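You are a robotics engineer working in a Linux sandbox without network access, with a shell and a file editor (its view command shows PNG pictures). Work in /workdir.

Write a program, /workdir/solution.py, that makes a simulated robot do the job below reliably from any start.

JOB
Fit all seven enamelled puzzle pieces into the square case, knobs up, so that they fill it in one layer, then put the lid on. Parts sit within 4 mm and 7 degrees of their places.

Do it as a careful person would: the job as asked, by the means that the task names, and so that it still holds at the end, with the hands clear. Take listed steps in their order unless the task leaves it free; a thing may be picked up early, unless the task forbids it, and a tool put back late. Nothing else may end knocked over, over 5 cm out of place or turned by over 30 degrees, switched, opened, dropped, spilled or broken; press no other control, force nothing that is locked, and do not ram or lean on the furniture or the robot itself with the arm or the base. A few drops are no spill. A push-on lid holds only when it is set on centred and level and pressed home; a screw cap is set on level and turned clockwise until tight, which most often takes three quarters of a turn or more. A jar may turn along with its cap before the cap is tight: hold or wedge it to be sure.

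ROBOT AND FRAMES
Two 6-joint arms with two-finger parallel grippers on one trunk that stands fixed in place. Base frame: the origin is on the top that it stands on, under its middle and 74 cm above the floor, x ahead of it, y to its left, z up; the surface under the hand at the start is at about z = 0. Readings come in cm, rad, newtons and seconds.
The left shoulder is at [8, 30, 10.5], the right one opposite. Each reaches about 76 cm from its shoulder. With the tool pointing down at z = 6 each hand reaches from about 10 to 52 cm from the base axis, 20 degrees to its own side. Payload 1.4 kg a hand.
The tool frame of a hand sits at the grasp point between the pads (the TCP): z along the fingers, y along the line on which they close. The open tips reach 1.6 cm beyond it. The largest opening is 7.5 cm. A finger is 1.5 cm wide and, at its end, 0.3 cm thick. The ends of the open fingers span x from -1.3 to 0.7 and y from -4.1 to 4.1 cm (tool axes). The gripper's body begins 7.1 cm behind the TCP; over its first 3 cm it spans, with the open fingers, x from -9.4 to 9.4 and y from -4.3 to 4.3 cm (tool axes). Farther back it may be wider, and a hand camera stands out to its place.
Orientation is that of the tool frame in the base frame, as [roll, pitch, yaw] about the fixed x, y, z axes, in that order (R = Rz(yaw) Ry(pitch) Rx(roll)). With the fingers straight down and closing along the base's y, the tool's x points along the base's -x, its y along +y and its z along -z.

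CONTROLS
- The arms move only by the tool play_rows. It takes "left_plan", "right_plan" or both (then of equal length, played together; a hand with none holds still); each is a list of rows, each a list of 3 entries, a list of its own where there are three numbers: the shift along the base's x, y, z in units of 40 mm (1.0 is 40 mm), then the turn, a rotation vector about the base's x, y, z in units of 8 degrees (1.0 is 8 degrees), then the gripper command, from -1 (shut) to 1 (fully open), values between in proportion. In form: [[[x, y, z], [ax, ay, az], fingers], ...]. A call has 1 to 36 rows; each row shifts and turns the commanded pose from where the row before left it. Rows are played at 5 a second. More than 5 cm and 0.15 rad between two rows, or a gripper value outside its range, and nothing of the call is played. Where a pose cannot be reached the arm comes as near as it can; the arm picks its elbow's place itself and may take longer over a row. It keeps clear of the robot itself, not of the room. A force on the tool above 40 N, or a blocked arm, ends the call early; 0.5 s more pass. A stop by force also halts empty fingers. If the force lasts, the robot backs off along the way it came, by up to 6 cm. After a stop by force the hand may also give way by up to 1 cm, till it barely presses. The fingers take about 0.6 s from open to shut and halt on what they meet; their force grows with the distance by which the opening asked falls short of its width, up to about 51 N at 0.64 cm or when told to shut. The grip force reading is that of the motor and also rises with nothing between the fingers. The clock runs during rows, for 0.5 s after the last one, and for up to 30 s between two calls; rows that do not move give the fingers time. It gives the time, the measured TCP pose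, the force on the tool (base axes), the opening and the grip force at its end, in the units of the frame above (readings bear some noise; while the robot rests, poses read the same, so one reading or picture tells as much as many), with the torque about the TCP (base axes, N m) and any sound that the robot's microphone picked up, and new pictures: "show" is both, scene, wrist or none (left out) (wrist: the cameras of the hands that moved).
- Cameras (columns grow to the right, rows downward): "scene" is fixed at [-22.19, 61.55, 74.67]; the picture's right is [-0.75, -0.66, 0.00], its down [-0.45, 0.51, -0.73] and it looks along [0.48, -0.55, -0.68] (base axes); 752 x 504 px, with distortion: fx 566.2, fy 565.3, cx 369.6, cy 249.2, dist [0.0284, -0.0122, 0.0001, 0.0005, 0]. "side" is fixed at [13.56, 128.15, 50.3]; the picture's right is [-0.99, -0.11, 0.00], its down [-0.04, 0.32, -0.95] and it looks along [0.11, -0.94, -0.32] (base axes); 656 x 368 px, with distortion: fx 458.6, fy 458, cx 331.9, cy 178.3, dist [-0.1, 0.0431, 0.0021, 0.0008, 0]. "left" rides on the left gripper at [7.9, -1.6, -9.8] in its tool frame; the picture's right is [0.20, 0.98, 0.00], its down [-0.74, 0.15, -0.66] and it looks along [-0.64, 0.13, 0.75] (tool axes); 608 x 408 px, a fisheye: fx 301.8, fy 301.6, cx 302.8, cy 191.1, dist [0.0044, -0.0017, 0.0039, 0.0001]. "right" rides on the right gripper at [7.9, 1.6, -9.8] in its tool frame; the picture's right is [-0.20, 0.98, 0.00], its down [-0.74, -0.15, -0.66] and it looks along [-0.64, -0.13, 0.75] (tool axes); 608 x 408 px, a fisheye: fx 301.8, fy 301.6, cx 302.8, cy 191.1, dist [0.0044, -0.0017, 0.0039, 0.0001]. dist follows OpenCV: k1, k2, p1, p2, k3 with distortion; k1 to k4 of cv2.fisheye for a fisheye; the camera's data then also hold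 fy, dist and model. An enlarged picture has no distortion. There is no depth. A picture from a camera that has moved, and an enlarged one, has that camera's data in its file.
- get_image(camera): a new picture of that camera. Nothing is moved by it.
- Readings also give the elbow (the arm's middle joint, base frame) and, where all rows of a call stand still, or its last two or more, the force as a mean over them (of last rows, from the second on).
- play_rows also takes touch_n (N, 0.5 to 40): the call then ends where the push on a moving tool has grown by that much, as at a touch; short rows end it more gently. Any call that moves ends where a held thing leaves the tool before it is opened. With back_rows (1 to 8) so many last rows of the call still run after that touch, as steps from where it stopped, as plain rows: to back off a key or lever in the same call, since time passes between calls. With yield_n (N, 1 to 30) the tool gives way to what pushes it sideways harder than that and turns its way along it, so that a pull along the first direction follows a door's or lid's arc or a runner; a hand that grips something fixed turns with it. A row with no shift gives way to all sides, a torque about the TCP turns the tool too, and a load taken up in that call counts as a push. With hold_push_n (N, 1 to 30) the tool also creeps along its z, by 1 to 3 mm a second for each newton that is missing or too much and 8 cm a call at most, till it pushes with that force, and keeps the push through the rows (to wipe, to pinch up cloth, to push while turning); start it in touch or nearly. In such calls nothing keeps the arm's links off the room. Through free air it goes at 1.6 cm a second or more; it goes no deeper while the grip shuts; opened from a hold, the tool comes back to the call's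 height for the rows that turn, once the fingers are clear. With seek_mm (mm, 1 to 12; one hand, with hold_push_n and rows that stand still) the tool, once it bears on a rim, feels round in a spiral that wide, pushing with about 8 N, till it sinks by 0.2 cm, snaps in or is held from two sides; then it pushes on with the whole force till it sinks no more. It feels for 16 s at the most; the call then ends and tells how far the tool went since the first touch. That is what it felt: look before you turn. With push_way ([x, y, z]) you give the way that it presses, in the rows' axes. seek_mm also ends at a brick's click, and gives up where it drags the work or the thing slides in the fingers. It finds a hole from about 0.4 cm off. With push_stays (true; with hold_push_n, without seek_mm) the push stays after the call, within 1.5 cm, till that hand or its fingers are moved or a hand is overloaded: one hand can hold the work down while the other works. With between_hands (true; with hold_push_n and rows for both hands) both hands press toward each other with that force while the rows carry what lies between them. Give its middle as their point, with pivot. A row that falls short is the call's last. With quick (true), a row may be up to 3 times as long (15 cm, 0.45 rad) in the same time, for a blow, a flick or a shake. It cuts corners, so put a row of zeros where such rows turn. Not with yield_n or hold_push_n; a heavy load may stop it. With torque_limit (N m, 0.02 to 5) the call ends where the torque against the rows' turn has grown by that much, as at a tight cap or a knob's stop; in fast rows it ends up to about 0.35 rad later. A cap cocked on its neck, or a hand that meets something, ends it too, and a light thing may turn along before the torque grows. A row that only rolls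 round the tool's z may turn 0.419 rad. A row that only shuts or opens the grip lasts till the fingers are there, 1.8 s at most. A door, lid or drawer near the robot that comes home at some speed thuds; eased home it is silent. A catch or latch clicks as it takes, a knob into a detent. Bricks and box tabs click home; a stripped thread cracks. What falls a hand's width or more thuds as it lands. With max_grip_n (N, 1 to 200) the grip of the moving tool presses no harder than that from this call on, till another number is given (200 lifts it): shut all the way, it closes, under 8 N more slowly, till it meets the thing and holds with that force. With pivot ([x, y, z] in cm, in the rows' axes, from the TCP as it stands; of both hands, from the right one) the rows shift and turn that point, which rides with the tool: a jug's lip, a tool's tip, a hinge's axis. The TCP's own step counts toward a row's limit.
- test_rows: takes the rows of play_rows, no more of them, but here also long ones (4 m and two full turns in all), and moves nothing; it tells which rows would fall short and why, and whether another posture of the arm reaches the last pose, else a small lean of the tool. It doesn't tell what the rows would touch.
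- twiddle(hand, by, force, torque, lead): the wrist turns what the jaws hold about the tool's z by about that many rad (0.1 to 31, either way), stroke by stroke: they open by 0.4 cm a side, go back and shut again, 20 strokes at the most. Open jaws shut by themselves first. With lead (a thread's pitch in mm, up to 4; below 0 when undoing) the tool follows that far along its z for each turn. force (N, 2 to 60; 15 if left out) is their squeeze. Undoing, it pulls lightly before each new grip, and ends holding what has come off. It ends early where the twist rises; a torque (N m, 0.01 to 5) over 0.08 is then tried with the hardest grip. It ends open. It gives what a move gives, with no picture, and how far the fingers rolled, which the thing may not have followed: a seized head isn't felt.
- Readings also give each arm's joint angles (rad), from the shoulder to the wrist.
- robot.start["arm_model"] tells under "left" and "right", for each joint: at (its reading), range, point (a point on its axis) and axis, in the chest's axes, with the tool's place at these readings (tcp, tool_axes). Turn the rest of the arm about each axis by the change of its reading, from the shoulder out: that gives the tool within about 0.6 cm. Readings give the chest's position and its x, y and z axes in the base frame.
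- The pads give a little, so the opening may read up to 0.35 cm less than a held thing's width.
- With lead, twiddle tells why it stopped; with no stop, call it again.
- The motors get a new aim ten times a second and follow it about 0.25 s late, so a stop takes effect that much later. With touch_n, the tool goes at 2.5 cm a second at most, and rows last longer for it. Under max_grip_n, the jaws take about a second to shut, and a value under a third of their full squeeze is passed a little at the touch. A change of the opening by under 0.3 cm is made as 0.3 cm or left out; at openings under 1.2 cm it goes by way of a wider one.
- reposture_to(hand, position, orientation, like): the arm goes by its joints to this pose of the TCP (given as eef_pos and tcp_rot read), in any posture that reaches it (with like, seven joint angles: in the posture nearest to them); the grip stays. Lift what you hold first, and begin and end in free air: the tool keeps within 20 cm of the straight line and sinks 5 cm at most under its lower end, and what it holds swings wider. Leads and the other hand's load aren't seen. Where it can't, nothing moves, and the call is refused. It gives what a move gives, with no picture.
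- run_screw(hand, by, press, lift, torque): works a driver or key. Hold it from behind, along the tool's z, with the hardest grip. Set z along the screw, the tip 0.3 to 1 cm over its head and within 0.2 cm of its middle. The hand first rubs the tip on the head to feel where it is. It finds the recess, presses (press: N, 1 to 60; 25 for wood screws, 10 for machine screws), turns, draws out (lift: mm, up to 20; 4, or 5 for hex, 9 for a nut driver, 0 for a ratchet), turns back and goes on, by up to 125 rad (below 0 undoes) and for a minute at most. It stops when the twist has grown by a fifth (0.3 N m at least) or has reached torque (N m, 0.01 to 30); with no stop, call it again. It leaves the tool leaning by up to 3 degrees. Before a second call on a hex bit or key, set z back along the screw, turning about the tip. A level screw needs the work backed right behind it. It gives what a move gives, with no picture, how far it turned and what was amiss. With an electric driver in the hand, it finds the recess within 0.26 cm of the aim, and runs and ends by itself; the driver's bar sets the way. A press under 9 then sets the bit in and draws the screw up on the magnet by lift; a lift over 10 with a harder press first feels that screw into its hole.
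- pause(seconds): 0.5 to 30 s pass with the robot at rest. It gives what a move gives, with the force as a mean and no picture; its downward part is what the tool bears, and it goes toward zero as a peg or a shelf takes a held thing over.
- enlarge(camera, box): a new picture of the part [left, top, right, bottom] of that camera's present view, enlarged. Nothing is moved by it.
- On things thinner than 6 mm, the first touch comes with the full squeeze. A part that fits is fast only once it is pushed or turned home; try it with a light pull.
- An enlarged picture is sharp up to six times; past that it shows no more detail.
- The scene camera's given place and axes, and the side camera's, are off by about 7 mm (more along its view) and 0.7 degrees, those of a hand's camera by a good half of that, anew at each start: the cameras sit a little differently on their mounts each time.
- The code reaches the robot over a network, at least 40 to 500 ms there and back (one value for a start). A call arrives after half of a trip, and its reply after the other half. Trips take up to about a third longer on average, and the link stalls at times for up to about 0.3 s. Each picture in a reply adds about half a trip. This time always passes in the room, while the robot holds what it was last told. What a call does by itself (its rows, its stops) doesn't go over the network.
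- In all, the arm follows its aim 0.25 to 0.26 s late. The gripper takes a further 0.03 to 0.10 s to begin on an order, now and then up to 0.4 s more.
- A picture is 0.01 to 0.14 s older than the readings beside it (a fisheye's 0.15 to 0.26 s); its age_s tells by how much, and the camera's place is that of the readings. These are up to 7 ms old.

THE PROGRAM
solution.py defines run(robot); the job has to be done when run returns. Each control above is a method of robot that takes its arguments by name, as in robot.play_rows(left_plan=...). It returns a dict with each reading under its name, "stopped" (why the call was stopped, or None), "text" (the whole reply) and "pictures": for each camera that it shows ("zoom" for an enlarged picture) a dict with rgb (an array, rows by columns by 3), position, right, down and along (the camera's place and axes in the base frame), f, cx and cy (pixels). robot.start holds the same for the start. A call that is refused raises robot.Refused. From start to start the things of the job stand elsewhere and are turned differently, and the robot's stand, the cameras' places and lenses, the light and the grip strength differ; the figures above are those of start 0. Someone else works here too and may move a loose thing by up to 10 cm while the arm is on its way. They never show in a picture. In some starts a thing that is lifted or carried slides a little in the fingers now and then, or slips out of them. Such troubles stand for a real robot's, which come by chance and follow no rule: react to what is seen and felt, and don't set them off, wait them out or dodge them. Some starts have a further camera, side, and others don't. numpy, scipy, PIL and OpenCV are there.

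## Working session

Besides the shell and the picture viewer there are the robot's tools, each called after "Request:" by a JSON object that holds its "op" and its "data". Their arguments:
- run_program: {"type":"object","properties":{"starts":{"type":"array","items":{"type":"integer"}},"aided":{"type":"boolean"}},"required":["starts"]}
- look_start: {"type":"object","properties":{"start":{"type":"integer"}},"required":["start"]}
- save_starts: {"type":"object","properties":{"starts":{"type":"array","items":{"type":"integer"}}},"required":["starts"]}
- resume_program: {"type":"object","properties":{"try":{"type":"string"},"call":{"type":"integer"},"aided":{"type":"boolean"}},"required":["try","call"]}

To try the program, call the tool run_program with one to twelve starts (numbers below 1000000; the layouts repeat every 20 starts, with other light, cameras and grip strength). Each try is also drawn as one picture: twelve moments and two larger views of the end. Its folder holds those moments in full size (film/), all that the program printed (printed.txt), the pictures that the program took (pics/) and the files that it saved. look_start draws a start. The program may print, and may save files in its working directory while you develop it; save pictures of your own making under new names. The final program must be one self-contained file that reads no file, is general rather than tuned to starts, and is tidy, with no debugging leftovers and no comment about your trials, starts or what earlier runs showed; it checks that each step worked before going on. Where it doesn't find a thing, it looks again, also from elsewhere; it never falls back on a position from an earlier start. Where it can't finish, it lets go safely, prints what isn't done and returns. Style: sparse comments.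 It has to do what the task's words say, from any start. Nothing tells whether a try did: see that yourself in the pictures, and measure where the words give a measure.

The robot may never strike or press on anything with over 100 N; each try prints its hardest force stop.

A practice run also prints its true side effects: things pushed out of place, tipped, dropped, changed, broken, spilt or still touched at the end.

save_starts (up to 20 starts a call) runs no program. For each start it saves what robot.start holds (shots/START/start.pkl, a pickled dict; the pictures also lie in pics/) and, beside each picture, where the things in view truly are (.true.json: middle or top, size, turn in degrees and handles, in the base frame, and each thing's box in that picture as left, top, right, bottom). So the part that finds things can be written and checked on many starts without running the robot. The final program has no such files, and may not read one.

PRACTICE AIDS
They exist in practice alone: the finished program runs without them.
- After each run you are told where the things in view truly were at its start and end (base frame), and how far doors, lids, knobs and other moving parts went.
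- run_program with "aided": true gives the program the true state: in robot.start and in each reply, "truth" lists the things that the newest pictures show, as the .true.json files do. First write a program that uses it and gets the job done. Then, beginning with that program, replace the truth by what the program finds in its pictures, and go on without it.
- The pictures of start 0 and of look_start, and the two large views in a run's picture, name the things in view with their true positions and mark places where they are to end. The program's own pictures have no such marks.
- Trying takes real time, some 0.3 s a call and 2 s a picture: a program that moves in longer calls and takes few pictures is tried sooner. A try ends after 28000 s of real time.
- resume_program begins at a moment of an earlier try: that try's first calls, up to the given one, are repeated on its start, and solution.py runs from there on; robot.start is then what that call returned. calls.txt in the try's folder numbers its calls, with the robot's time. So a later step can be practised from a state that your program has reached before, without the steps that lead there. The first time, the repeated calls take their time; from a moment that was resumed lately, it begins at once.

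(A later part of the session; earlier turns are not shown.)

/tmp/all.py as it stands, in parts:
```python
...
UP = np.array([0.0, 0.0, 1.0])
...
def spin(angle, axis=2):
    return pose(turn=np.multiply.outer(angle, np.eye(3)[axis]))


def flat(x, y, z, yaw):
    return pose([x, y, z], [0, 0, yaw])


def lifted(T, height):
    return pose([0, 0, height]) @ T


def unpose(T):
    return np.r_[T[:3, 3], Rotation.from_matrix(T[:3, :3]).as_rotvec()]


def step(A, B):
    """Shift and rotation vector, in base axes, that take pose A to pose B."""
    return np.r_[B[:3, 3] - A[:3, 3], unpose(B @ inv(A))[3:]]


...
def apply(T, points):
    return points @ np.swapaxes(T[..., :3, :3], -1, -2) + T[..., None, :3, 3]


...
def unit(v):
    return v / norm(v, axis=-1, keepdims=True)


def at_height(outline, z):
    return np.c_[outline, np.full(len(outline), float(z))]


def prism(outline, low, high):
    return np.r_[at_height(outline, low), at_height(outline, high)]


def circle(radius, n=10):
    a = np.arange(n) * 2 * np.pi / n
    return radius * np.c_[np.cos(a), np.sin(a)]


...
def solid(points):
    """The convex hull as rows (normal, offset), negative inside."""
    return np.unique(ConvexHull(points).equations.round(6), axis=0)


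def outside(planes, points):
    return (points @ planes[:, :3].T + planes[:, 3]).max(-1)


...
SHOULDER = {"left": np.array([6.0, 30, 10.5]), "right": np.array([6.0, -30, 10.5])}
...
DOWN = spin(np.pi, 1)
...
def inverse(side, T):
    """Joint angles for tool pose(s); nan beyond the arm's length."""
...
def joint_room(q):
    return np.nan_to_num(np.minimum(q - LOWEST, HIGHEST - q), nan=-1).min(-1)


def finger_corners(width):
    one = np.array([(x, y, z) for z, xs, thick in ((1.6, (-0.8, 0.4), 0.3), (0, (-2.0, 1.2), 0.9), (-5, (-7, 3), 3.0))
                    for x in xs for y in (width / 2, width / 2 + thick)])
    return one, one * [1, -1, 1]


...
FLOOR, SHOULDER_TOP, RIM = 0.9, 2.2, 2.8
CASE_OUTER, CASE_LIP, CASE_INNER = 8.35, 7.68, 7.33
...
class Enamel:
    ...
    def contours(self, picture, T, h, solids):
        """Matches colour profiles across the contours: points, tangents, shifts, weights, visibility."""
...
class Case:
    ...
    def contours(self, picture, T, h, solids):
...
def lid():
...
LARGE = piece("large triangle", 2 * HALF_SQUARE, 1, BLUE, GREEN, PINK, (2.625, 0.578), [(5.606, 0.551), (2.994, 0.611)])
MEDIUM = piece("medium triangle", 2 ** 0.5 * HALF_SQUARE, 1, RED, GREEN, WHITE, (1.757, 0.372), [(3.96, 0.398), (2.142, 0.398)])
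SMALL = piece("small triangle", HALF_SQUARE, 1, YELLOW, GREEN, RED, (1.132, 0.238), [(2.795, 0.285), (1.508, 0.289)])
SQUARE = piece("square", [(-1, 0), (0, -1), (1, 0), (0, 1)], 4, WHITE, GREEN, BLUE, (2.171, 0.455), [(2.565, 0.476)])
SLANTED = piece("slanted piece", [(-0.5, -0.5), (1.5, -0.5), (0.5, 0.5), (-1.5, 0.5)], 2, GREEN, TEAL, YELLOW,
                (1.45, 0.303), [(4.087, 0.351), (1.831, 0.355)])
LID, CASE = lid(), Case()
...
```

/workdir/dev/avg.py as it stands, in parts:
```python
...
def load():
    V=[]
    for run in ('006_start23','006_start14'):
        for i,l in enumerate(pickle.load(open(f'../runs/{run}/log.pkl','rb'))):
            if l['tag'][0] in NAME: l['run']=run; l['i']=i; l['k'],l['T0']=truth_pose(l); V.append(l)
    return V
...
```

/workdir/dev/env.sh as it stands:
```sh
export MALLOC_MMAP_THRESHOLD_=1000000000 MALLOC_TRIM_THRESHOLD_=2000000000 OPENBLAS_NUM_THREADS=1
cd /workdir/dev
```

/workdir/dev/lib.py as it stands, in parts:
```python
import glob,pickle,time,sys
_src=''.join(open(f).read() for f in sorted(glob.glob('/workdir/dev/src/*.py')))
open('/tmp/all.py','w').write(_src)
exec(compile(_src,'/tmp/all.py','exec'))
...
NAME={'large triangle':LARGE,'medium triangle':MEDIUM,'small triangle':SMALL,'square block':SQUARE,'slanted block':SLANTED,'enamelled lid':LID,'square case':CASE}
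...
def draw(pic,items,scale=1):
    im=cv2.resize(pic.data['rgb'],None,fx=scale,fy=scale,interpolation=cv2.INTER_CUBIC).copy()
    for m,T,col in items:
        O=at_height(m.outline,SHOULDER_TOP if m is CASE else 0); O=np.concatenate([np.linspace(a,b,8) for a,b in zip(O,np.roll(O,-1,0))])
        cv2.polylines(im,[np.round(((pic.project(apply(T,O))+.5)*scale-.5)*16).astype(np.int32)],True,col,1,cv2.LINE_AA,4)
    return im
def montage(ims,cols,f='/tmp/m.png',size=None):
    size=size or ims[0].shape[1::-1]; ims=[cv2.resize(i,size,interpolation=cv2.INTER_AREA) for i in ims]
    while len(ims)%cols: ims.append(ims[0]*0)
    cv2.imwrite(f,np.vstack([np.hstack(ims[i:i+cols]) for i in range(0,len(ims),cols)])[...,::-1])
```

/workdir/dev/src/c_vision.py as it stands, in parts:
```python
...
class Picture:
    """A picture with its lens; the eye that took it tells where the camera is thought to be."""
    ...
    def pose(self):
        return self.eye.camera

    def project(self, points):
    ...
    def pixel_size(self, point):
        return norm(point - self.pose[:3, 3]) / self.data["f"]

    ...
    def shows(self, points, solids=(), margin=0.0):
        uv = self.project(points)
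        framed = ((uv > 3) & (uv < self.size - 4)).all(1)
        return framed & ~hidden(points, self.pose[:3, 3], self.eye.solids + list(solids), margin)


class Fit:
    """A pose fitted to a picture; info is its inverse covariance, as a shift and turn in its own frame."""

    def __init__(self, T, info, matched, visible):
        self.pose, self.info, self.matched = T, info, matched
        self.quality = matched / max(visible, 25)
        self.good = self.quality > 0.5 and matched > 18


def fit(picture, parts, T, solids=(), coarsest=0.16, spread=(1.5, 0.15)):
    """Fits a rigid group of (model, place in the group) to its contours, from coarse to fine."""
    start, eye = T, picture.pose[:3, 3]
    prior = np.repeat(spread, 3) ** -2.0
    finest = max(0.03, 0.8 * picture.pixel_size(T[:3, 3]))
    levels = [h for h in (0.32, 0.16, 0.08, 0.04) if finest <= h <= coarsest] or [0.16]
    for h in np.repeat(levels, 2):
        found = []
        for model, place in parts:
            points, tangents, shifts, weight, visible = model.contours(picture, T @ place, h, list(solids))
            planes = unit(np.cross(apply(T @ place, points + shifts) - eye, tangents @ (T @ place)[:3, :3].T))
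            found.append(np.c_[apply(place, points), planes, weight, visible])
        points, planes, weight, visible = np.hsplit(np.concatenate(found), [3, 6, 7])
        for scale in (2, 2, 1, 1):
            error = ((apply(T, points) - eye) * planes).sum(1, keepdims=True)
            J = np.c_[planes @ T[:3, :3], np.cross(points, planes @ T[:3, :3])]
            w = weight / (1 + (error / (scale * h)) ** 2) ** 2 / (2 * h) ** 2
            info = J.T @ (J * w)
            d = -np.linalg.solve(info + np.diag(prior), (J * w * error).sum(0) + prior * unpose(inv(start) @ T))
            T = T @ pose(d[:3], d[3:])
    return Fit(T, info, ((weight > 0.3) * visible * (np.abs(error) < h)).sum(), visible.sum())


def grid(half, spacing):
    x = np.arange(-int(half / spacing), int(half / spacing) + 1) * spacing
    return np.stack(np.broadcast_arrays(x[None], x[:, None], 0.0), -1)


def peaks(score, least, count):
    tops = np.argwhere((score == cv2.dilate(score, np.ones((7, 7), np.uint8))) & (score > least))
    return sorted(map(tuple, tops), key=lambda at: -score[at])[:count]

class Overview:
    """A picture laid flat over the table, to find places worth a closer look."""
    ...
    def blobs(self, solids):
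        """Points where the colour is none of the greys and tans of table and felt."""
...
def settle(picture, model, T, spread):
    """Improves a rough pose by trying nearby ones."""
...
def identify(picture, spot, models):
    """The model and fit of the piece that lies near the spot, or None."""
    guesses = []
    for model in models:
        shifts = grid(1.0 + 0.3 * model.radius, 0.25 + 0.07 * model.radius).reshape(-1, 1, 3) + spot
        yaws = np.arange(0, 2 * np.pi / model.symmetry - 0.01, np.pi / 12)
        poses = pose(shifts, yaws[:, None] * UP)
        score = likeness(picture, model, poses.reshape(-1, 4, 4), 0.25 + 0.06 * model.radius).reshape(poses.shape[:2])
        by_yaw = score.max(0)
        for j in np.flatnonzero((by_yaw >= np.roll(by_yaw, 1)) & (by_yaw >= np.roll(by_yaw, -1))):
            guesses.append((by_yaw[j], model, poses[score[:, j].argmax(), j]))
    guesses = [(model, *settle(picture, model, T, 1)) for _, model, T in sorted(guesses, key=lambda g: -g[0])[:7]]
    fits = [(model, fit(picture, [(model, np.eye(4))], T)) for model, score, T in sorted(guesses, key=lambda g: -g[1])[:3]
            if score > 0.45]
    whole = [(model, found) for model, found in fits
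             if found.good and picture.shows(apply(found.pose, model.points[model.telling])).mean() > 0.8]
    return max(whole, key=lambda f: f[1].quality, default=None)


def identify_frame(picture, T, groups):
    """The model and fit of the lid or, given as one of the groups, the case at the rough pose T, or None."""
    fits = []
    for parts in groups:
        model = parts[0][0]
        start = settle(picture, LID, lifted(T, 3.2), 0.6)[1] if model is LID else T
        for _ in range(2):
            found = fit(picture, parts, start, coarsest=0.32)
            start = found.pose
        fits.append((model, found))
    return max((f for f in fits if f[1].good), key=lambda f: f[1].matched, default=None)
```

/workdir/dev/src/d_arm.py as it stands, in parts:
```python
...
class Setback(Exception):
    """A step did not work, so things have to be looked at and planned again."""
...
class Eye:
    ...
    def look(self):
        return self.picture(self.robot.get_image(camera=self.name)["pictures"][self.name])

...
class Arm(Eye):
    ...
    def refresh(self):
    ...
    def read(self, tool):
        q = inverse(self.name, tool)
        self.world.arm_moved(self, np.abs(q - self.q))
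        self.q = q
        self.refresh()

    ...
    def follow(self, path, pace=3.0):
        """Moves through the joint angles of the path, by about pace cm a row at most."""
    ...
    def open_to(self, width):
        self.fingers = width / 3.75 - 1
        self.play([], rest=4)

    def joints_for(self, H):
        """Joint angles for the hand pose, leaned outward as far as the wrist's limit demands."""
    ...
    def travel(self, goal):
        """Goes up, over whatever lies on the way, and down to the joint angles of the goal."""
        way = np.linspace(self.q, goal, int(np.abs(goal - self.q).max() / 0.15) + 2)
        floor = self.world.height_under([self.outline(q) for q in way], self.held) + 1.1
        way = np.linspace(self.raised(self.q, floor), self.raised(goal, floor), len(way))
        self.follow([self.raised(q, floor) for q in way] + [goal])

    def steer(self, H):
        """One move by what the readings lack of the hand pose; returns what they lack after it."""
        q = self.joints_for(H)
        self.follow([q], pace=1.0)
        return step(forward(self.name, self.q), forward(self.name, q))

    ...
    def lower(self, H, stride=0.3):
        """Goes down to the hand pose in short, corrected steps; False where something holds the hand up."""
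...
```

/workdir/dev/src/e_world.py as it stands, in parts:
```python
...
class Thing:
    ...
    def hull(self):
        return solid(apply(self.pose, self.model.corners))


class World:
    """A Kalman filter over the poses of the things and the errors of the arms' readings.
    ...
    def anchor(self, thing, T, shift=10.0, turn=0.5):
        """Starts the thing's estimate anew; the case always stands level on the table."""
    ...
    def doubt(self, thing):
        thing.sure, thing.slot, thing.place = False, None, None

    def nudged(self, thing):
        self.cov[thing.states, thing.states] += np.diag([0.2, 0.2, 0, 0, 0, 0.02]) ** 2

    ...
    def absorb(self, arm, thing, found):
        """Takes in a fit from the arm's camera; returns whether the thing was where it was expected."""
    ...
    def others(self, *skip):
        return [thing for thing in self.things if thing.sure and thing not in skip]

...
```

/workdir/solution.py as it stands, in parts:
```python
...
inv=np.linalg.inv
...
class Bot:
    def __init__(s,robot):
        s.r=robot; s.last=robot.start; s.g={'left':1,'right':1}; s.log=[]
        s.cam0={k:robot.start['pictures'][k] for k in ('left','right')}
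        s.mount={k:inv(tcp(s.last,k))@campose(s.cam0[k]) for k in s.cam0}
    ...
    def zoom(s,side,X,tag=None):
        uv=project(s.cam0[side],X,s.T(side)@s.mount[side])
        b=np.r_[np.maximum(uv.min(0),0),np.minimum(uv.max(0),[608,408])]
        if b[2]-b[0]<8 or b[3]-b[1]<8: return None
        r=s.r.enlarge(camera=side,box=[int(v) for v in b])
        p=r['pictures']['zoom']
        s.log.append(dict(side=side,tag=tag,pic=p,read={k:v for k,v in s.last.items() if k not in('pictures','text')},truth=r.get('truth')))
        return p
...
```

```bash
. /workdir/dev/env.sh; python - <<'E'
s=open('src/c_vision.py').read()
a=s.index("class Fit:"); b=s.index("def grid(")
s=s[:a]+'''class Fit:
    """A pose fitted to a picture; info is its inverse covariance, as a shift and turn in its own frame."""

    def __init__(self, T, info, matched, visible):
        self.pose, self.info, self.matched = T, info, len(matched)
        self.quality = len(matched) / max(len(visible), 25)
        by_direction = np.linalg.eigvals(np.linalg.solve(visible.T @ visible + 4 * np.eye(2), matched.T @ matched))
        self.good = self.quality > 0.5 and by_direction.real.min() > 0.3


def fit(picture, parts, T, solids=(), coarsest=0.16, spread=(1.5, 0.15)):
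    """Fits a rigid group of (model, place in the group) to its contours, from coarse to fine."""
    start, eye = T, picture.pose[:3, 3]
    prior = np.repeat(spread, 3) ** -2.0
    finest = max(0.03, 0.8 * picture.pixel_size(T[:3, 3]))
    levels = [h for h in (0.32, 0.16, 0.08, 0.04) if finest <= h <= coarsest] or [0.16]
    for h in np.repeat(levels, 2):
        own = [[planes @ inv(T @ place) for planes in model.solids] for model, place in parts]
        found = []
        for i, (model, place) in enumerate(parts):
            blockers = sum(own[:i] + own[i + 1:], list(solids))
            points, tangents, shifts, weight, visible = model.contours(picture, T @ place, h, blockers)
            tangents = tangents @ place[:3, :3].T
            planes = unit(np.cross(apply(T @ place, points + shifts) - eye, tangents @ T[:3, :3].T))
            found.append(np.c_[apply(place, points), planes, tangents[:, :2], weight, visible])
        points, planes, tangents, weight, visible = np.hsplit(np.concatenate(found), [3, 6, 8, 9])
        for scale in (2, 2, 1, 1):
            error = ((apply(T, points) - eye) * planes).sum(1, keepdims=True)
            J = np.c_[planes @ T[:3, :3], np.cross(points, planes @ T[:3, :3])]
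            w = weight / (1 + (error / (scale * h)) ** 2) ** 2 / (2 * h) ** 2
            info = J.T @ (J * w)
            d = -np.linalg.solve(info + np.diag(prior), (J * w * error).sum(0) + prior * unpose(inv(start) @ T))
            T = T @ pose(d[:3], d[3:])
    matched = (visible > 0) & (weight > 0.3) & (np.abs(error) < h)
    return Fit(T, info, tangents[matched[:, 0]], tangents[visible[:, 0] > 0])


def alone(model):
    return [(model, np.eye(4))]


'''+s[b:]
s=s.replace("fit(picture, [(model, np.eye(4))], T)","fit(picture, alone(model), T)")
a=s.index("def identify_frame(")
s=s[:a]+'''def refit(picture, parts, T, solids=()):
    """Fits from a pose that may be a cm or two off."""
    model = parts[0][0]
    if model is CASE:
        T = fit(picture, parts, T, solids, coarsest=0.32).pose
    else:
        T = settle(picture, model, T, 0.6 if model is LID else 1)[1]
    return fit(picture, parts, T, solids, coarsest=0.32 if model in (CASE, LID) else 0.16)


'''
open('src/c_vision.py','w').write(s)
E
cat > src/f_plan.py <<'E'
# ---------------------------------------------------------------- planning

PIECE_TOP, LID_TOP = FLOOR + 1.6, SHOULDER_TOP + 2.9
SLOTS = [(model, flat(x, y, PIECE_TOP, np.radians(yaw))) for model, x, y, yaw in (
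    (LARGE, 4.218, 0, 90), (LARGE, 0, 4.218, 180), (MEDIUM, -5.091, -5.091, 135), (SLANTED, 1.8, -5.4, 0),
    (SMALL, -5.709, 3.6, -90), (SQUARE, -3.6, 0, 0), (SMALL, 0, -2.109, 0))]
# The first pieces go close to the walls, which leaves the play to the last ones.
SPREAD = 1.024

# A grasp is a turn about the knob and a lean about the line on which the fingers close.
TURNS, LEANS = np.radians(list(itertools.product(range(0, 360, 10), (-14, -7, 0, 7, 14, 21, 28, 35)))).T
KNOB_FRAMES = pose(np.outer(1.0 + 0.3 * np.abs(LEANS), UP), np.outer(TURNS, UP))
LEANED = spin(LEANS, 1) @ DOWN @ pose([0.2, 0, -0.9])
GRASPS = KNOB_FRAMES @ LEANED
LEAN_COST = (LEANS / 0.5) ** 4 + 0.3 * (LEANS / 0.5) ** 2
REGRASP_COST = 2.0
OPENING = 1.8
POSTS = np.array([(6, 30), (6, -30), (0, 0)])
BODY = at_height(np.array(list(itertools.product((-9.4, -4.7, 0, 4.7, 9.4), (-4.3, 0, 4.3)))), -7.1)

Plan = namedtuple("Plan", "cost arm thing grasp goal final")


def grasp_poses(T):
    """Hand poses for all grasps: first square to the knob, then with the fingers closing level."""
    frames = T @ KNOB_FRAMES
    skew = np.array([0 * TURNS, -np.arctan2(frames[:, 2, 1], frames[:, 2, 2])])
    return frames @ pose(np.abs(skew)[..., None] * UP) @ spin(skew, 0) @ LEANED, skew


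def strain(arm, H, lift):
    """How near its limits the arm is at the hand poses and lift cm above them; inf where it cannot go."""
    room = np.minimum(*(joint_room(inverse(arm.name, lifted(H, up)) - arm.offsets) for up in (0, lift)))
    body = apply(H, BODY[[0, 2, 6, 8, 12, 14]])[..., None, :2]
    free = norm(body - POSTS, axis=-1).min((-1, -2)) > 7
    return np.where(free & (room > 0.05), ((0.3 - room).clip(0) / 0.25) ** 2, np.inf)


def clear(H, width, solids):
    """Whether the hand keeps off the solids and the boards."""
    fingers = [np.linspace(c[:4], c[4:8], 3).reshape(-1, 3) for c in finger_corners(width)]
    fingers += [np.linspace(c[4:8], c[8:], 7).reshape(-1, 3) for c in finger_corners(width)]
    points = apply(H, np.concatenate(fingers + [BODY]))
    return points[:, 2].min() > 1.2 and all(outside(planes, points).min() > 0.15 for planes in solids)


def variants(model, T):
    return T @ spin(np.arange(model.symmetry) * 2 * np.pi / model.symmetry)


def pick_costs(arm, thing):
    H, skew = grasp_poses(thing.pose)
    cost = strain(arm, H, 1.5) + LEAN_COST + 6 * skew ** 2
    for failed_arm, failed in thing.failed:
        if failed_arm is arm:
            cost += np.exp(4 * (np.cos(TURNS - TURNS[failed[1]]) - 1)) * np.where(LEANS == LEANS[failed[1]], 1.2, 0.7)
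    return cost


def place_costs(arm, model, goals):
    return strain(arm, goals[:, None] @ GRASPS, 3.0 if model is LID else 2.4)


def direct_cost(arms, thing, goal):
    goals = variants(thing.model, goal)
    return min((pick_costs(arm, thing).min(0) + place_costs(arm, thing.model, goals)).min() for arm in arms)


def choose_pattern(world, arms):
    """The slots in the case's frame, in the quarter turn of the pattern that is easiest on the arms."""
    def cost(slots):
        table = np.array([[min(direct_cost(arms, thing, world.case.pose @ T), 2 * REGRASP_COST) if thing.model is model else 99
                           for thing in world.pieces] for model, T in slots])
        return table[linear_sum_assignment(table)].sum()

    return min(([(model, spin(k * np.pi / 2) @ T) for model, T in SLOTS] for k in range(4)), key=cost)


def free_spots(world, thing, near):
    """Level poses for the thing on free parts of the table."""
    points = np.array(list(itertools.product(range(16, 47, 3), range(-30, 31, 3), [1.0])))
    room = np.min([norm(points[:, None, :2] - POSTS, axis=-1).min(1) - 9]
                  + [outside(solid(prism(apply(other.pose, other.model.corners)[:, :2], -99, 99)), points)
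                     for other in world.others(thing)], 0)
    badness = norm(points[:, :2] - near[:2], axis=1) + 50 * (thing.model.radius + 1.5 - room).clip(0)
    points = points[badness.argsort()[:36]] * [1, 1, 0] + (0.9 + thing.model.thickness) * UP
    yaws = np.arange(0, 2 * np.pi / thing.model.symmetry - 0.01, np.pi / 6)
    return pose(points[:, None], np.outer(yaws, UP)).reshape(-1, 4, 4)


def cheapest(world, arm, thing, goals, extra, final):
    """The best plan of this arm that takes the thing to one of the goals and touches nothing else."""
    total = (place_costs(arm, thing.model, goals) + np.reshape(extra, (-1, 1)))[:, None] + pick_costs(arm, thing)
    picks, solids = grasp_poses(thing.pose)[0], world.solids(thing)
    width = 2 * thing.model.knob_radius + OPENING
    for i, *grasp in zip(*np.unravel_index(total.argsort(None)[:400], total.shape)):
        grasp = tuple(grasp)
        if np.isinf(total[i][grasp]):
            break
        if clear(picks[grasp], width, solids) and clear(goals[i] @ GRASPS[grasp[1]], width - 0.6, solids):
            return Plan(total[i][grasp], arm, thing, grasp, goals[i], final)
    return Plan(np.inf, arm, thing, None, None, final)


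def plan_move(world, arms, things, goal):
    """Plans to bring one of the things to the goal or, where no one grasp serves both ends, to a better place."""
    model = things[0].model
    goals = variants(model, goal)
    plans = [cheapest(world, arm, thing, goals, 0, True) for arm in arms for thing in things]
    if min(plan.cost for plan in plans) > REGRASP_COST:
        for thing in things:
            middle = (thing.pose[:3, 3] + goal[:3, 3] + [20, 0, 0]) / 3
            spots = free_spots(world, thing, middle)
            onward = np.min([(place_costs(arm, model, spots) + place_costs(arm, model, goals).min(0) + LEAN_COST).min(1)
                             for arm in arms], 0)
            extra = REGRASP_COST + onward.clip(max=20) + 0.02 * norm(spots[:, :3, 3] - middle, axis=1)
            plans += [cheapest(world, arm, thing, spots, extra, False) for arm in arms]
    best = min(plans, key=lambda plan: plan.cost)
    if np.isinf(best.cost):
        raise Setback(f"no arm can take the {model.name}")
    return best


def play_round(model, places, seated):
    """The least gap between the piece, at each of the places in the case, and the walls or the seated pieces."""
    corners = apply(places, at_height(model.outline, 0))
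    gap = CASE_INNER - np.abs(corners[..., :2]).max((-1, -2))
    for other in seated:
        theirs = apply(other.place, at_height(other.model.outline, 0))
        apart = []
        for shape, points in ((other.model, apply(inv(other.place), corners)), (model, apply(inv(places), theirs))):
            sides = shape.solids[0][np.abs(shape.solids[0][:, 2]) < 0.5]
            apart.append((points @ sides[:, :3].T + sides[:, 3]).min(-2).max(-1))
        gap = np.minimum(gap, np.maximum(*apart))
    return gap


def roomiest(model, place, seated, enough, span):
    """The place within span cm that has enough play, or the most, and lies nearest; and that play."""
    shifts = grid(span, 0.02).reshape(-1, 3)
    places = pose(shifts) @ place
    gap = play_round(model, places, seated)
    best = (gap.clip(max=enough) - 0.1 * norm(shifts, axis=1)).argmax()
    return places[best], gap[best]


def in_slot(model, place, slot):
    off = min((unpose(inv(T) @ place) for T in variants(model, slot)), key=lambda d: abs(d[5]))
    return norm(off[:2]) < 0.34 and abs(off[2]) < 0.25 and norm(off[3:5]) < 0.06 and abs(off[5]) < 0.08


E
cat > src/g_task.py <<'E'
# ----------------------------------------------------------------- the job

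# Joint angles of the left arm; those of the right are their mirror image.
MIRROR = {"left": np.ones(6), "right": np.array([-1, 1, 1, 1, -1, -1])}
PARKED = np.array([0, -0.4, 0.9, 1.4, 0, 0])
SURVEY = np.array([(0.3, -0.1, 1.7, 1.3, -0.9, -1.4), (0.1, -0.4, 1.5, 1.4, 0, -1.2), (-0.3, -0.1, 1.7, 1.1, 0.9, 1.9),
                   (-0.7, -0.45, 1.6, 1.4, -0.1, -1.9), (-0.1, -0.2, 1.3, 1.4, 0, -1.5), (0, -0.3, 1.5, 1.4, 0, 0),
                   (0, 0.3, 1.3, 1.4, -0.5, -1.6), (-0.3, 0.4, 1.2, 1.4, 0.6, 1.7)])


class Job:
    def __init__(self, robot):
        self.world = World()
        self.case, self.lid = self.world.case, self.world.lid
        self.arms = [Arm(robot, side, self.world, slice(18 * i, 18 * i + 18)) for i, side in enumerate(SHOULDER)]
        self.fixed = [Eye(robot, name) for name in ("scene", "side") if name in robot.start["pictures"]]
        self.active = self.slots = None
        self.inspected = self.closed = False

    # Seeing

    def parts(self, thing):
        inside = self.world.seated() if thing is self.case else []
        return alone(thing.model) + [(piece.model, piece.place) for piece in inside], inside

    def track(self, picture, thing):
        """Measures a thing anew where it is expected; False if it is not seen there."""
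        parts, inside = self.parts(thing)
        solids = self.world.solids(thing, *inside)
        found = fit(picture, parts, thing.pose, solids)
        if not found.good or found.quality < 0.65:
            found = max(found, refit(picture, parts, thing.pose, solids), key=lambda f: (f.good, f.matched))
        DEBUG.note("track", thing.model.name, found.good, found.quality, found.matched)  #D
        if found.good:
            self.world.absorb(picture.eye, thing, found)
        return found.good

    def register(self, eye, model, found):
        """Books a fit as a known thing where it agrees with one, else as one that is missing."""
        def agrees(thing):
            d = step(thing.pose, found.pose)
            return norm(d[:2]) < 6 and np.cos(d[5] * model.symmetry) > np.cos(0.3 * model.symmetry)

        kin = [thing for thing in self.world.things if thing.model is model and thing is not getattr(eye, "held", None)]
        known = [thing for thing in kin if thing.sure and agrees(thing)]
        missing = [thing for thing in kin if not thing.sure]
        if not known + missing:
            return
        thing = (known + missing)[0]
        if thing.pose is not None:
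            turn = round(step(found.pose, thing.pose)[5] * model.symmetry / (2 * np.pi)) * 2 * np.pi / model.symmetry
            if turn and not self.parts(thing)[1]:
                own = np.kron(np.eye(2), spin(turn)[:3, :3])
                found.pose, found.info = found.pose @ spin(turn), own.T @ found.info @ own
        DEBUG.note("found", eye.name, model.name, found.quality, found.pose[:3, 3], bool(known))  #D
        if not known:
            self.world.anchor(thing, found.pose, *((10.0, 0.5) if eye in self.arms else (2.0, 0.1)))
        if eye in self.arms and thing.place is None:
            self.world.absorb(eye, thing, found)

    def missing(self):
        return [thing for thing in self.world.things if not thing.sure]

    def search(self, eye):
        """Looks for missing things in all that the eye sees from where it is."""
        picture = eye.look()
        for thing in self.world.others(*self.world.seated()) if eye in self.arms else []:
            if thing is not eye.held and picture.shows(apply(thing.pose, thing.model.corners)).mean() > 0.7:
                self.track(picture, thing)
        tried = []
        while self.missing() and len(tried) < 14:
            view, hulls = Overview(picture), [thing.hull() for thing in self.world.others()]
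            leads = view.frames(hulls) if not (self.case.sure and self.lid.sure) else []
            if any(thing in self.world.pieces for thing in self.missing()):
                leads += view.blobs([thing.hull() for thing in self.world.others(self.case)] + self.case_walls())
            leads = [(lead, picture.project(lead[:3, 3] if lead.ndim == 2 else lead)) for lead in leads]
            leads = [(lead, uv) for lead, uv in leads
                     if all(lead.ndim != kind or norm(uv - old) > 2.5 / picture.pixel_size(lead[:3, 3] if lead.ndim == 2 else lead)
                            for kind, old in tried)]
            if not leads:
                break
            lead, uv = leads[0]
            tried.append((lead.ndim, uv))
            if lead.ndim == 2:
                close = eye.zoom(lead[:3, 3] + 2 * UP, 13)
                fits = [(LID, refit(close, alone(LID), lifted(lead, 3.2)))]
                if not fits[0][1].good:
                    parts, inside = self.parts(self.case)
                    fits = [(CASE, refit(close, parts, T)) for T in (variants(CASE, lead) if inside else [lead])]
                result = max((f for f in fits if f[1].good), key=lambda f: f[1].matched, default=None)
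            else:
                result = identify(eye.zoom(lead, 8), lead, (LARGE, MEDIUM, SMALL, SQUARE, SLANTED))
            if result:
                self.register(eye, *result)

    def case_walls(self):
        return self.case.solids() if self.case.sure else []

    def survey(self):
        """Looks over the table from more and more places until every thing is found."""
        first = self.slots is None
        for i, posture in enumerate(SURVEY):
            for arm in sorted(self.arms, key=lambda arm: arm is not self.active):
                if not self.missing() and not (first and i < 2):
                    return
                self.use(arm)
                arm.travel(posture * MIRROR[arm.name])
                self.search(arm)
            if i in (2, 5) and self.missing():
                self.use(None)
                for eye in self.fixed:
                    self.search(eye)
        if self.missing():
            raise Setback("not found: " + ", ".join(thing.model.name for thing in self.missing()))

    def look_from_above(self, thing):
        """Yields pictures of the thing from one side after another."""
        H = flat(*thing.pose[:2, 3], 10, 0) @ GRASPS
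        costs = {arm: strain(arm, H, 0) + LEAN_COST + 0.5 * (arm is not self.active) for arm in self.arms}
        for _ in range(4):
            arm = min(self.arms, key=lambda arm: costs[arm].min())
            best = costs[arm].argmin()
            costs[arm] += 2 * np.exp(2 * (np.cos(TURNS - TURNS[best]) - 1))
            self.use(arm)
            arm.fingers = 1.0
            arm.travel(arm.joints_for(H[best]))
            yield arm.zoom(thing.pose[:3, 3], thing.model.radius)

    def measure_seated(self, picture, piece):
        """Measures a piece's place in the case; False if the picture does not show it."""
        solids = self.world.solids(piece)
        found = fit(picture, alone(piece.model), piece.pose, solids)
        if found.good:
            piece.pose, piece.place = found.pose, inv(self.case.pose) @ found.pose
            DEBUG.note("seated", piece.model.name, found.quality, step(self.slots[piece.slot][1], piece.place) * [1, 1, 1, 57, 57, 57])  #D
            if not in_slot(piece.model, piece.place, self.slots[piece.slot][1]):
                self.world.doubt(piece)
                self.world.anchor(piece, found.pose)
        return found.good

    def inspect(self, pieces):
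        """Makes sure that the pieces lie in their slots; those that do not become loose things again."""
        for picture in self.look_from_above(self.case):
            if self.track(picture, self.case):
                pieces = [piece for piece in pieces if not self.measure_seated(picture, piece)]
                if not pieces:
                    return
        self.case.sure = False
        for piece in pieces:
            self.world.doubt(piece)
        raise Setback("the pieces in the case could not be checked")

    def measure_hold(self, picture, arm):
        """Measures how the held thing sits in the fingers; False if the picture does not show it."""
        thing = arm.held
        found = fit(picture, alone(thing.model), thing.pose)
        if not found.good:
            found = refit(picture, alone(thing.model), thing.pose)
        DEBUG.note("hold", found.good, found.quality, found.matched, step(thing.pose, found.pose) * [1, 1, 1, 57, 57, 57])  #D
        if found.good:
            arm.hold = inv(arm.hand) @ found.pose
            arm.refresh()
        return found.good

    # Handling

    def use(self, arm):
        """Folds the other arm up, out of the way."""
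        for other in self.arms:
            parked = PARKED * MIRROR[other.name]
            if other is not arm and np.abs(other.q - parked).max() > 0.1:
                other.travel(parked)
        self.active = arm

    def pick(self, plan):
        arm, thing = plan.arm, plan.thing
        model, planned = thing.model, thing.pose

        def above(height):
            return pose(height * thing.pose[:3, 2]) @ grasp_poses(thing.pose)[0][plan.grasp]

        self.use(arm)
        arm.fingers = (2 * model.knob_radius + OPENING) / 3.75 - 1
        arm.travel(arm.joints_for(above(5.5)))
        for height in (model.top + 0.5, None):
            if not self.track(arm.zoom(thing.pose[:3, 3], model.radius + 1), thing):
                thing.failed.append((arm, plan.grasp))
                self.world.doubt(thing)
                self.search(arm)
                raise Setback(f"the {model.name} is not seen where it lay")
            if norm(step(planned, thing.pose) * [1, 1, 1, 10, 10, 6]) > 1.5:
                return False
            if height:
                arm.settle(above(height), 0.15, 2)
        thing.failed.append((arm, plan.grasp))
        for height in (model.top + 0.5, 1.2, 0.4):
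            arm.steer(above(height))
        arm.settle(above(0), 0.1, 3)
        DEBUG.picture(arm, None)  #D
        arm.open_to(0)
        DEBUG.note("gripped", arm.width, step(arm.hand, above(0)))  #D
        arm.held, arm.hold = thing, inv(GRASPS[plan.grasp[1]])
        arm.follow([arm.joints_for(lifted(arm.hand, up)) for up in (1, 2.2)], pace=0.8)
        self.measure_hold(arm.zoom(thing.pose[:3, 3], model.radius + 0.5), arm)
        return True

    def hand_for(self, arm, place):
        """The hand pose that puts the held thing at a place in the case's frame."""
        return self.case.pose @ place @ inv(arm.hold)

    def align(self, arm, place, tolerance, tries):
        """Steers by sight until the held piece is at the place; returns how far its corners are still off."""
        corners = at_height(arm.held.model.outline, 0)
        for attempt in range(tries + 1):
            picture = arm.look()
            self.measure_hold(picture, arm)
            if not self.track(picture, self.case):
                self.case.sure = False
                raise Setback("the case is not seen where it stood")
            off = apply(inv(self.case.pose) @ arm.held.pose, corners) - apply(place, corners)
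            miss = max(norm(off[:, :2], axis=1).max(), np.abs(off[:, 2]).max() / 4)
            DEBUG.note("align", off.mean(0), miss, tolerance)  #D
            if miss < tolerance or attempt == tries:
                return miss
            arm.settle(self.hand_for(arm, place), 0.5 * tolerance)

    def release(self, arm):
        thing, arm.held = arm.held, None
        self.world.anchor(thing, thing.pose)
        arm.open_to(2 * thing.model.knob_radius + 1.2)
        return thing

    def back_off(self, arm):
        arm.follow([arm.joints_for(lifted(arm.hand, up)) for up in (1, 2, 3)], pace=1.0)

    def insert(self, arm, slot, goal):
        piece, seated = arm.held, self.world.seated()
        spread = pose(goal[:3, 3] * [SPREAD - 1, SPREAD - 1, 0]) @ goal
        final = roomiest(piece.model, spread, seated, 0.06, 0.12)[0]
        entry, play = roomiest(piece.model, final, seated, 0.35, 0.7)
        DEBUG.note("insert", piece.model.name, (final - goal)[:2, 3], (entry - goal)[:2, 3], play)  #D
        hover = lifted(entry, RIM - FLOOR + 0.45)
        arm.travel(arm.joints_for(self.hand_for(arm, lifted(hover, 1.2))))
        self.align(arm, lifted(hover, 1.2), 1, 0)
        for _ in range(3):
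            arm.settle(self.hand_for(arm, hover), 0.1)
            if self.align(arm, hover, max(0.05, 0.3 * play), 6) > max(0.15, play):
                break
            went_in = arm.lower(self.hand_for(arm, lifted(entry, 0.35)))
            self.world.nudged(self.case)
            if went_in:
                arm.settle(self.hand_for(arm, lifted(final, 0.35)), 0.05, 2)
                went_in = self.align(arm, lifted(final, 0.35), 0.06, 3) < 0.2
            if went_in:
                arm.lower(self.hand_for(arm, lifted(final, -0.1)))
                self.release(arm)
                self.world.nudged(self.case)
                picture = arm.look()
                checked = self.track(picture, self.case)
                piece.slot, piece.place = slot, inv(self.case.pose) @ piece.pose
                checked = checked and self.measure_seated(picture, piece)
                for other in seated if checked else []:
                    self.measure_seated(picture, other)
                self.back_off(arm)
                if not checked:
                    self.inspect([piece])
                return
        raise Setback(f"the {piece.model.name} does not go into its slot")

    def set_down(self, arm, spot):
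        """Stands the held thing on whatever lies under the spot, board or table."""
        H = spot @ inv(arm.hold)
        arm.travel(arm.joints_for(lifted(H, 1.0)))
        arm.lower(lifted(H, -1.0))
        thing = self.release(arm)
        self.back_off(arm)
        if not self.track(arm.zoom(thing.pose[:3, 3], thing.model.radius + 1), thing):
            self.world.doubt(thing)

    def put_lid_on(self, arm, goal):
        hover = lifted(goal, 3.0)
        H = self.hand_for(arm, hover)
        aside = unit(H[:3, 1] * [1, 1, 0])
        aside *= min((1, -1), key=lambda s: -joint_room(inverse(arm.name, pose(13 * s * aside) @ H) - arm.offsets))
        for distance in (15, 11):
            arm.travel(arm.joints_for(pose(distance * aside) @ self.hand_for(arm, hover)))
            picture = arm.look()
            self.measure_hold(picture, arm)
            if not self.track(picture, self.case):
                self.case.sure = False
                raise Setback("the case is not seen where it stood")
        arm.follow([arm.joints_for(pose(d * aside) @ self.hand_for(arm, hover)) for d in (8, 5, 2, 0)], pace=2.0)
        arm.settle(self.hand_for(arm, hover), 0.05)
        self.measure_hold(arm.look(), arm)
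        arm.lower(self.hand_for(arm, lifted(goal, 0.9)))
        arm.settle(self.hand_for(arm, lifted(goal, 0.9)), 0.04)
        arm.lower(self.hand_for(arm, lifted(goal, -0.3)), 0.2)
        self.measure_hold(arm.look(), arm)
        DEBUG.note("lid", step(self.case.pose @ goal, self.lid.pose) * [1, 1, 1, 57, 57, 57])  #D
        self.release(arm)
        self.track(arm.look(), self.lid)
        DEBUG.note("lid", step(self.case.pose @ goal, self.lid.pose) * [1, 1, 1, 57, 57, 57])  #D
        self.back_off(arm)
        self.closed = True

    def advance(self):
        """Does the next thing that is still to be done."""
        for arm in self.arms:
            if arm.held:
                spots = free_spots(self.world, arm.held, arm.held.pose[:3, 3])
                self.set_down(arm, spots[(strain(arm, spots @ inv(arm.hold), 1) + np.arange(len(spots)) * 1e-3).argmin()])
        if self.missing():
            self.survey()
        if self.slots is None:
            self.slots = choose_pattern(self.world, self.arms)
        empty = [i for i in range(len(SLOTS)) if all(piece.slot != i for piece in self.world.pieces)]
        if empty:
            self.inspected = False
            model, place = self.slots[empty[0]]
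            things = [piece for piece in self.world.pieces if piece.model is model and piece.slot is None]
        elif not self.inspected:
            self.inspect(self.world.pieces)
            self.inspected = True
            return
        else:
            things, place = [self.lid], pose(LID_TOP * UP)
        plan = plan_move(self.world, self.arms, things, self.case.pose @ place)
        DEBUG.note("plan", plan.thing.model.name, plan.arm.name, plan.cost, plan.final, plan.grasp[0], np.degrees([TURNS[plan.grasp[1]], LEANS[plan.grasp[1]]]), plan.thing.pose[:3, 3])  #D
        place = inv(self.case.pose) @ plan.goal
        if not self.pick(plan):
            return
        if not plan.final:
            self.set_down(plan.arm, plan.goal)
            plan.thing.failed = []
        elif empty:
            self.insert(plan.arm, empty[0], place)
        else:
            self.put_lid_on(plan.arm, place)

    def work(self):
        for _ in range(45):
            try:
                self.advance()
            except Setback as setback:
                print(f"Trying again: {setback}.")
                DEBUG.setback(setback)  #D
            if self.closed:
                break
        self.use(None)


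def run(robot):
    DEBUG.begin(robot)  #D
    job = Job(robot)
    DEBUG.job = job  #D
    try:  #D
        job.work()  #D
    finally:  #D
        DEBUG.end()  #D
    job.work()  #F
E
cat > debug.py <<'E'

import pickle, time
class _Debug:
    job=None; log=[]; lines=[]; t=0; calls=0; setbacks=0; on=False
    def begin(s,robot): s.on=True; s.log=[]; s.lines=[]; s.t0=time.time(); s.setbacks=0
    def fmt(s,a):
        if isinstance(a,(float,np.floating)): return '%.2f'%a
        if isinstance(a,np.ndarray): return '['+' '.join('%.2f'%v for v in a.ravel())+']'
        return str(a)
    def note(s,*a): s.lines.append('%6.1f p%d '%(s.t,len(s.log)-1)+' '.join(s.fmt(v) for v in a))
    def reply(s,arm,r):
        s.t=r['time']; arm.force=np.array(r[arm.name+'_force'])
        if r['stopped'] or 'reach' in r['text']: s.note('TEXT',r['stopped'],[l for l in r['text'].split('\n') if 'reach' in l])
    def picture(s,eye,data):
        if data is None: return
        d=dict(data); d['rgb']=cv2.imencode('.png',data['rgb'])[1]
        s.log.append(dict(eye=eye.name,data=d,camera=eye.camera.copy(),solids=list(eye.solids),q=getattr(eye,'q',None),width=getattr(eye,'width',None),hand=getattr(eye,'hand',None),t=s.t,
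            things=[(t.model.name,t.pose,t.sure,t.place) for t in s.job.world.things] if s.job else None,errors=s.job.world.errors.copy() if s.job else None))
    def setback(s,e):
        s.note('SETBACK',e); s.setbacks+=1
        if s.setbacks>MAXSET: raise RuntimeError('too many setbacks')
    def end(s):
        s.note('END real %.0f s'%(time.time()-s.t0),'errors',(s.job.world.errors.reshape(6,6)*np.array([[57.3]*6,[57.3]*6,[1,1,1,57.3,57.3,57.3]]*2)))
        open('notes.txt','w').write('\n'.join(s.lines)+'\n'); pickle.dump(s.log,open('log.pkl','wb'))
        print('real %.0f s, %d pictures, %d setbacks'%(time.time()-s.t0,len(s.log),s.setbacks))
DEBUG=_Debug(); MAXSET=4
E
cat > build.py <<'E'
import glob,sys,re
src=''.join(open(f).read() for f in sorted(glob.glob('/workdir/dev/src/*.py')))
L=src.split('\n')
if 'final' in sys.argv: out='\n'.join(l.replace('  #F','') for l in L if not l.endswith('#D'))
else: out='\n'.join(l for l in L if not l.endswith('#F'))+open('/workdir/dev/debug.py').read()+''.join(open(f).read() for f in sys.argv[1:])
open('/workdir/solution.py','w').write(out); compile(out,'solution.py','exec'); print(len(out.split('\n')),'lines')
E
sed -i "s#^open('/tmp/all.py'#_src+=open('/workdir/dev/debug.py').read()\nopen('/tmp/all.py'#" lib.py
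cat >> lib.py <<'E'
class FakeEye:
    def __init__(s,camera,solids=(),name='left'): s.camera,s.solids,s.name=camera,list(solids),name
MODEL={m.name:m for m in NAME.values()}
def loadlog(run): return pickle.load(open(glob.glob(f'/workdir/runs/{run}*/log.pkl')[0],'rb'))
def logpic(l):
    d=dict(l['data']); d['rgb']=cv2.imdecode(d['rgb'],1); return Picture(d,FakeEye(l['camera'],l['solids'],l['eye']))
def show(run,idx,cols=3,size=(500,336)):
    L=loadlog(run); ims=[]
    for i in idx:
        l=L[i]; p=logpic(l); im=draw(p,[(MODEL[n],T,(0,255,0) if sure else (255,0,255)) for n,T,sure,pl in l['things'] if T is not None])
        if l['hand'] is not None:
            for c in finger_corners(l['width']):
                for uv in p.project(apply(l['hand'],c[:8])): cv2.circle(im,tuple(uv.round().astype(int).clip(-999,2000)),2,(0,255,255),-1)
        k=min(size[0]/im.shape[1],size[1]/im.shape[0]); im=cv2.resize(im,None,fx=k,fy=k,interpolation=cv2.INTER_AREA)
        o=np.zeros((size[1],size[0],3),np.uint8); o[:im.shape[0],:im.shape[1]]=im[:size[1],:size[0]]; cv2.putText(o,str(i),(4,16),0,.6,(255,255,0),2); ims.append(o)
    montage(ims,cols)
E
python build.py
```

```text
1351 lines
```

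Request:
{"op": "run_program", "data": {"starts": [3]}}

```text
start 3: the program crashed; ended at 659 s after 563 calls; force stops 0; side effects: tg large1 is still touched; picture: runs/010_start3/film.png
truly, at the start (base frame, cm): square case middle [32.1, -1.8, 1.4], turned -88.0 degrees; large triangle middle [37.8, 24.5, 2.6], turned 38.0 degrees; large triangle middle [27.4, 40.8, 2.3], turned 151.0 degrees; medium triangle middle [45.1, 14.8, 2.6], turned 0.0 degrees; square block middle [46.2, 35.6, 2.6], turned -134.0 degrees; slanted block middle [25.5, 16.7, 2.6], turned -86.0 degrees; small triangle middle [22.4, -22.0, 2.6], turned 77.0 degrees; small triangle middle [23.2, -39.9, 2.6], turned -163.0 degrees; enamelled lid middle [41.3, -32.2, 3.5], turned 7.0 degrees; puzzle board middle [36.5, 24.9, 0.5], turned -88.0 degrees; lid board middle [33.1, -27.5, 0.5], turned -83.0 degrees
truly, at the end (base frame, cm): square case middle [32.1, -1.8, 1.4], turned -88.0 degrees; large triangle middle [16.0, 15.9, 1.7], turned 0.0 degrees; large triangle middle [28.6, -2.0, 4.7], turned -88.0 degrees; medium triangle middle [45.1, 14.8, 2.6], turned 0.0 degrees; square block middle [46.2, 35.6, 2.6], turned -134.0 degrees; slanted block middle [25.5, 16.7, 2.6], turned -86.0 degrees; small triangle middle [22.4, -22.0, 2.6], turned 77.0 degrees; small triangle middle [23.2, -39.8, 2.6], turned -163.0 degrees; enamelled lid middle [41.3, -32.2, 3.5], turned 7.0 degrees; lid board middle [33.1, -27.5, 0.5], turned -83.0 degrees; puzzle board middle [36.5, 24.9, 0.5], turned -88.0 degrees
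Trying again: the case is not seen where it stood.
Trying again: the large triangle does not go into its slot.
Trying again: the large triangle does not go into its slot.
Trying again: the case is not seen where it stood.
Trying again: the case is not seen where it stood.
real 399 s, 126 pictures, 5 setbacks
Traceback (most recent call last):
  File "solution.py", line 1308, in work
    self.advance()
    ~~~~~~~~~~~~^^
  File "solution.py", line 1301, in advance
    self.insert(plan.arm, empty[0], place)
    ~~~~~~~~~~~^^^^^^^^^^^^^^^^^^^^^^^^^^^
  File "solution.py", line 1212, in insert
    if self.align(arm, hover, max(0.05, 0.3 * play), 6) > max(0.15, play):
       ~~~~~~~~~~^^^^^^^^^^^^^^^^^^^^^^^^^^^^^^^^^^^^^^
  File "solution.py", line 1184, in align
    raise Setback("the case is not seen where it stood")
<run_path>.Setback: the case is not seen where it stood

During handling of the above exception, another exception occurred:

Traceback (most recent call last):
  File "solution.py", line 1322, in run
    job.work()  #D
    ~~~~~~~~^^
  File "solution.py", line 1311, in work
    DEBUG.setback(setback)  #D
    ~~~~~~~~~~~~~^^^^^^^^^
  File "solution.py", line 1345, in setback
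    if s.setbacks>MAXSET: raise RuntimeError('too many setbacks')
                          ^^^^^^^^^^^^^^^^^^^^^^^^^^^^^^^^^^^^^^^
RuntimeError: too many setbacks
```

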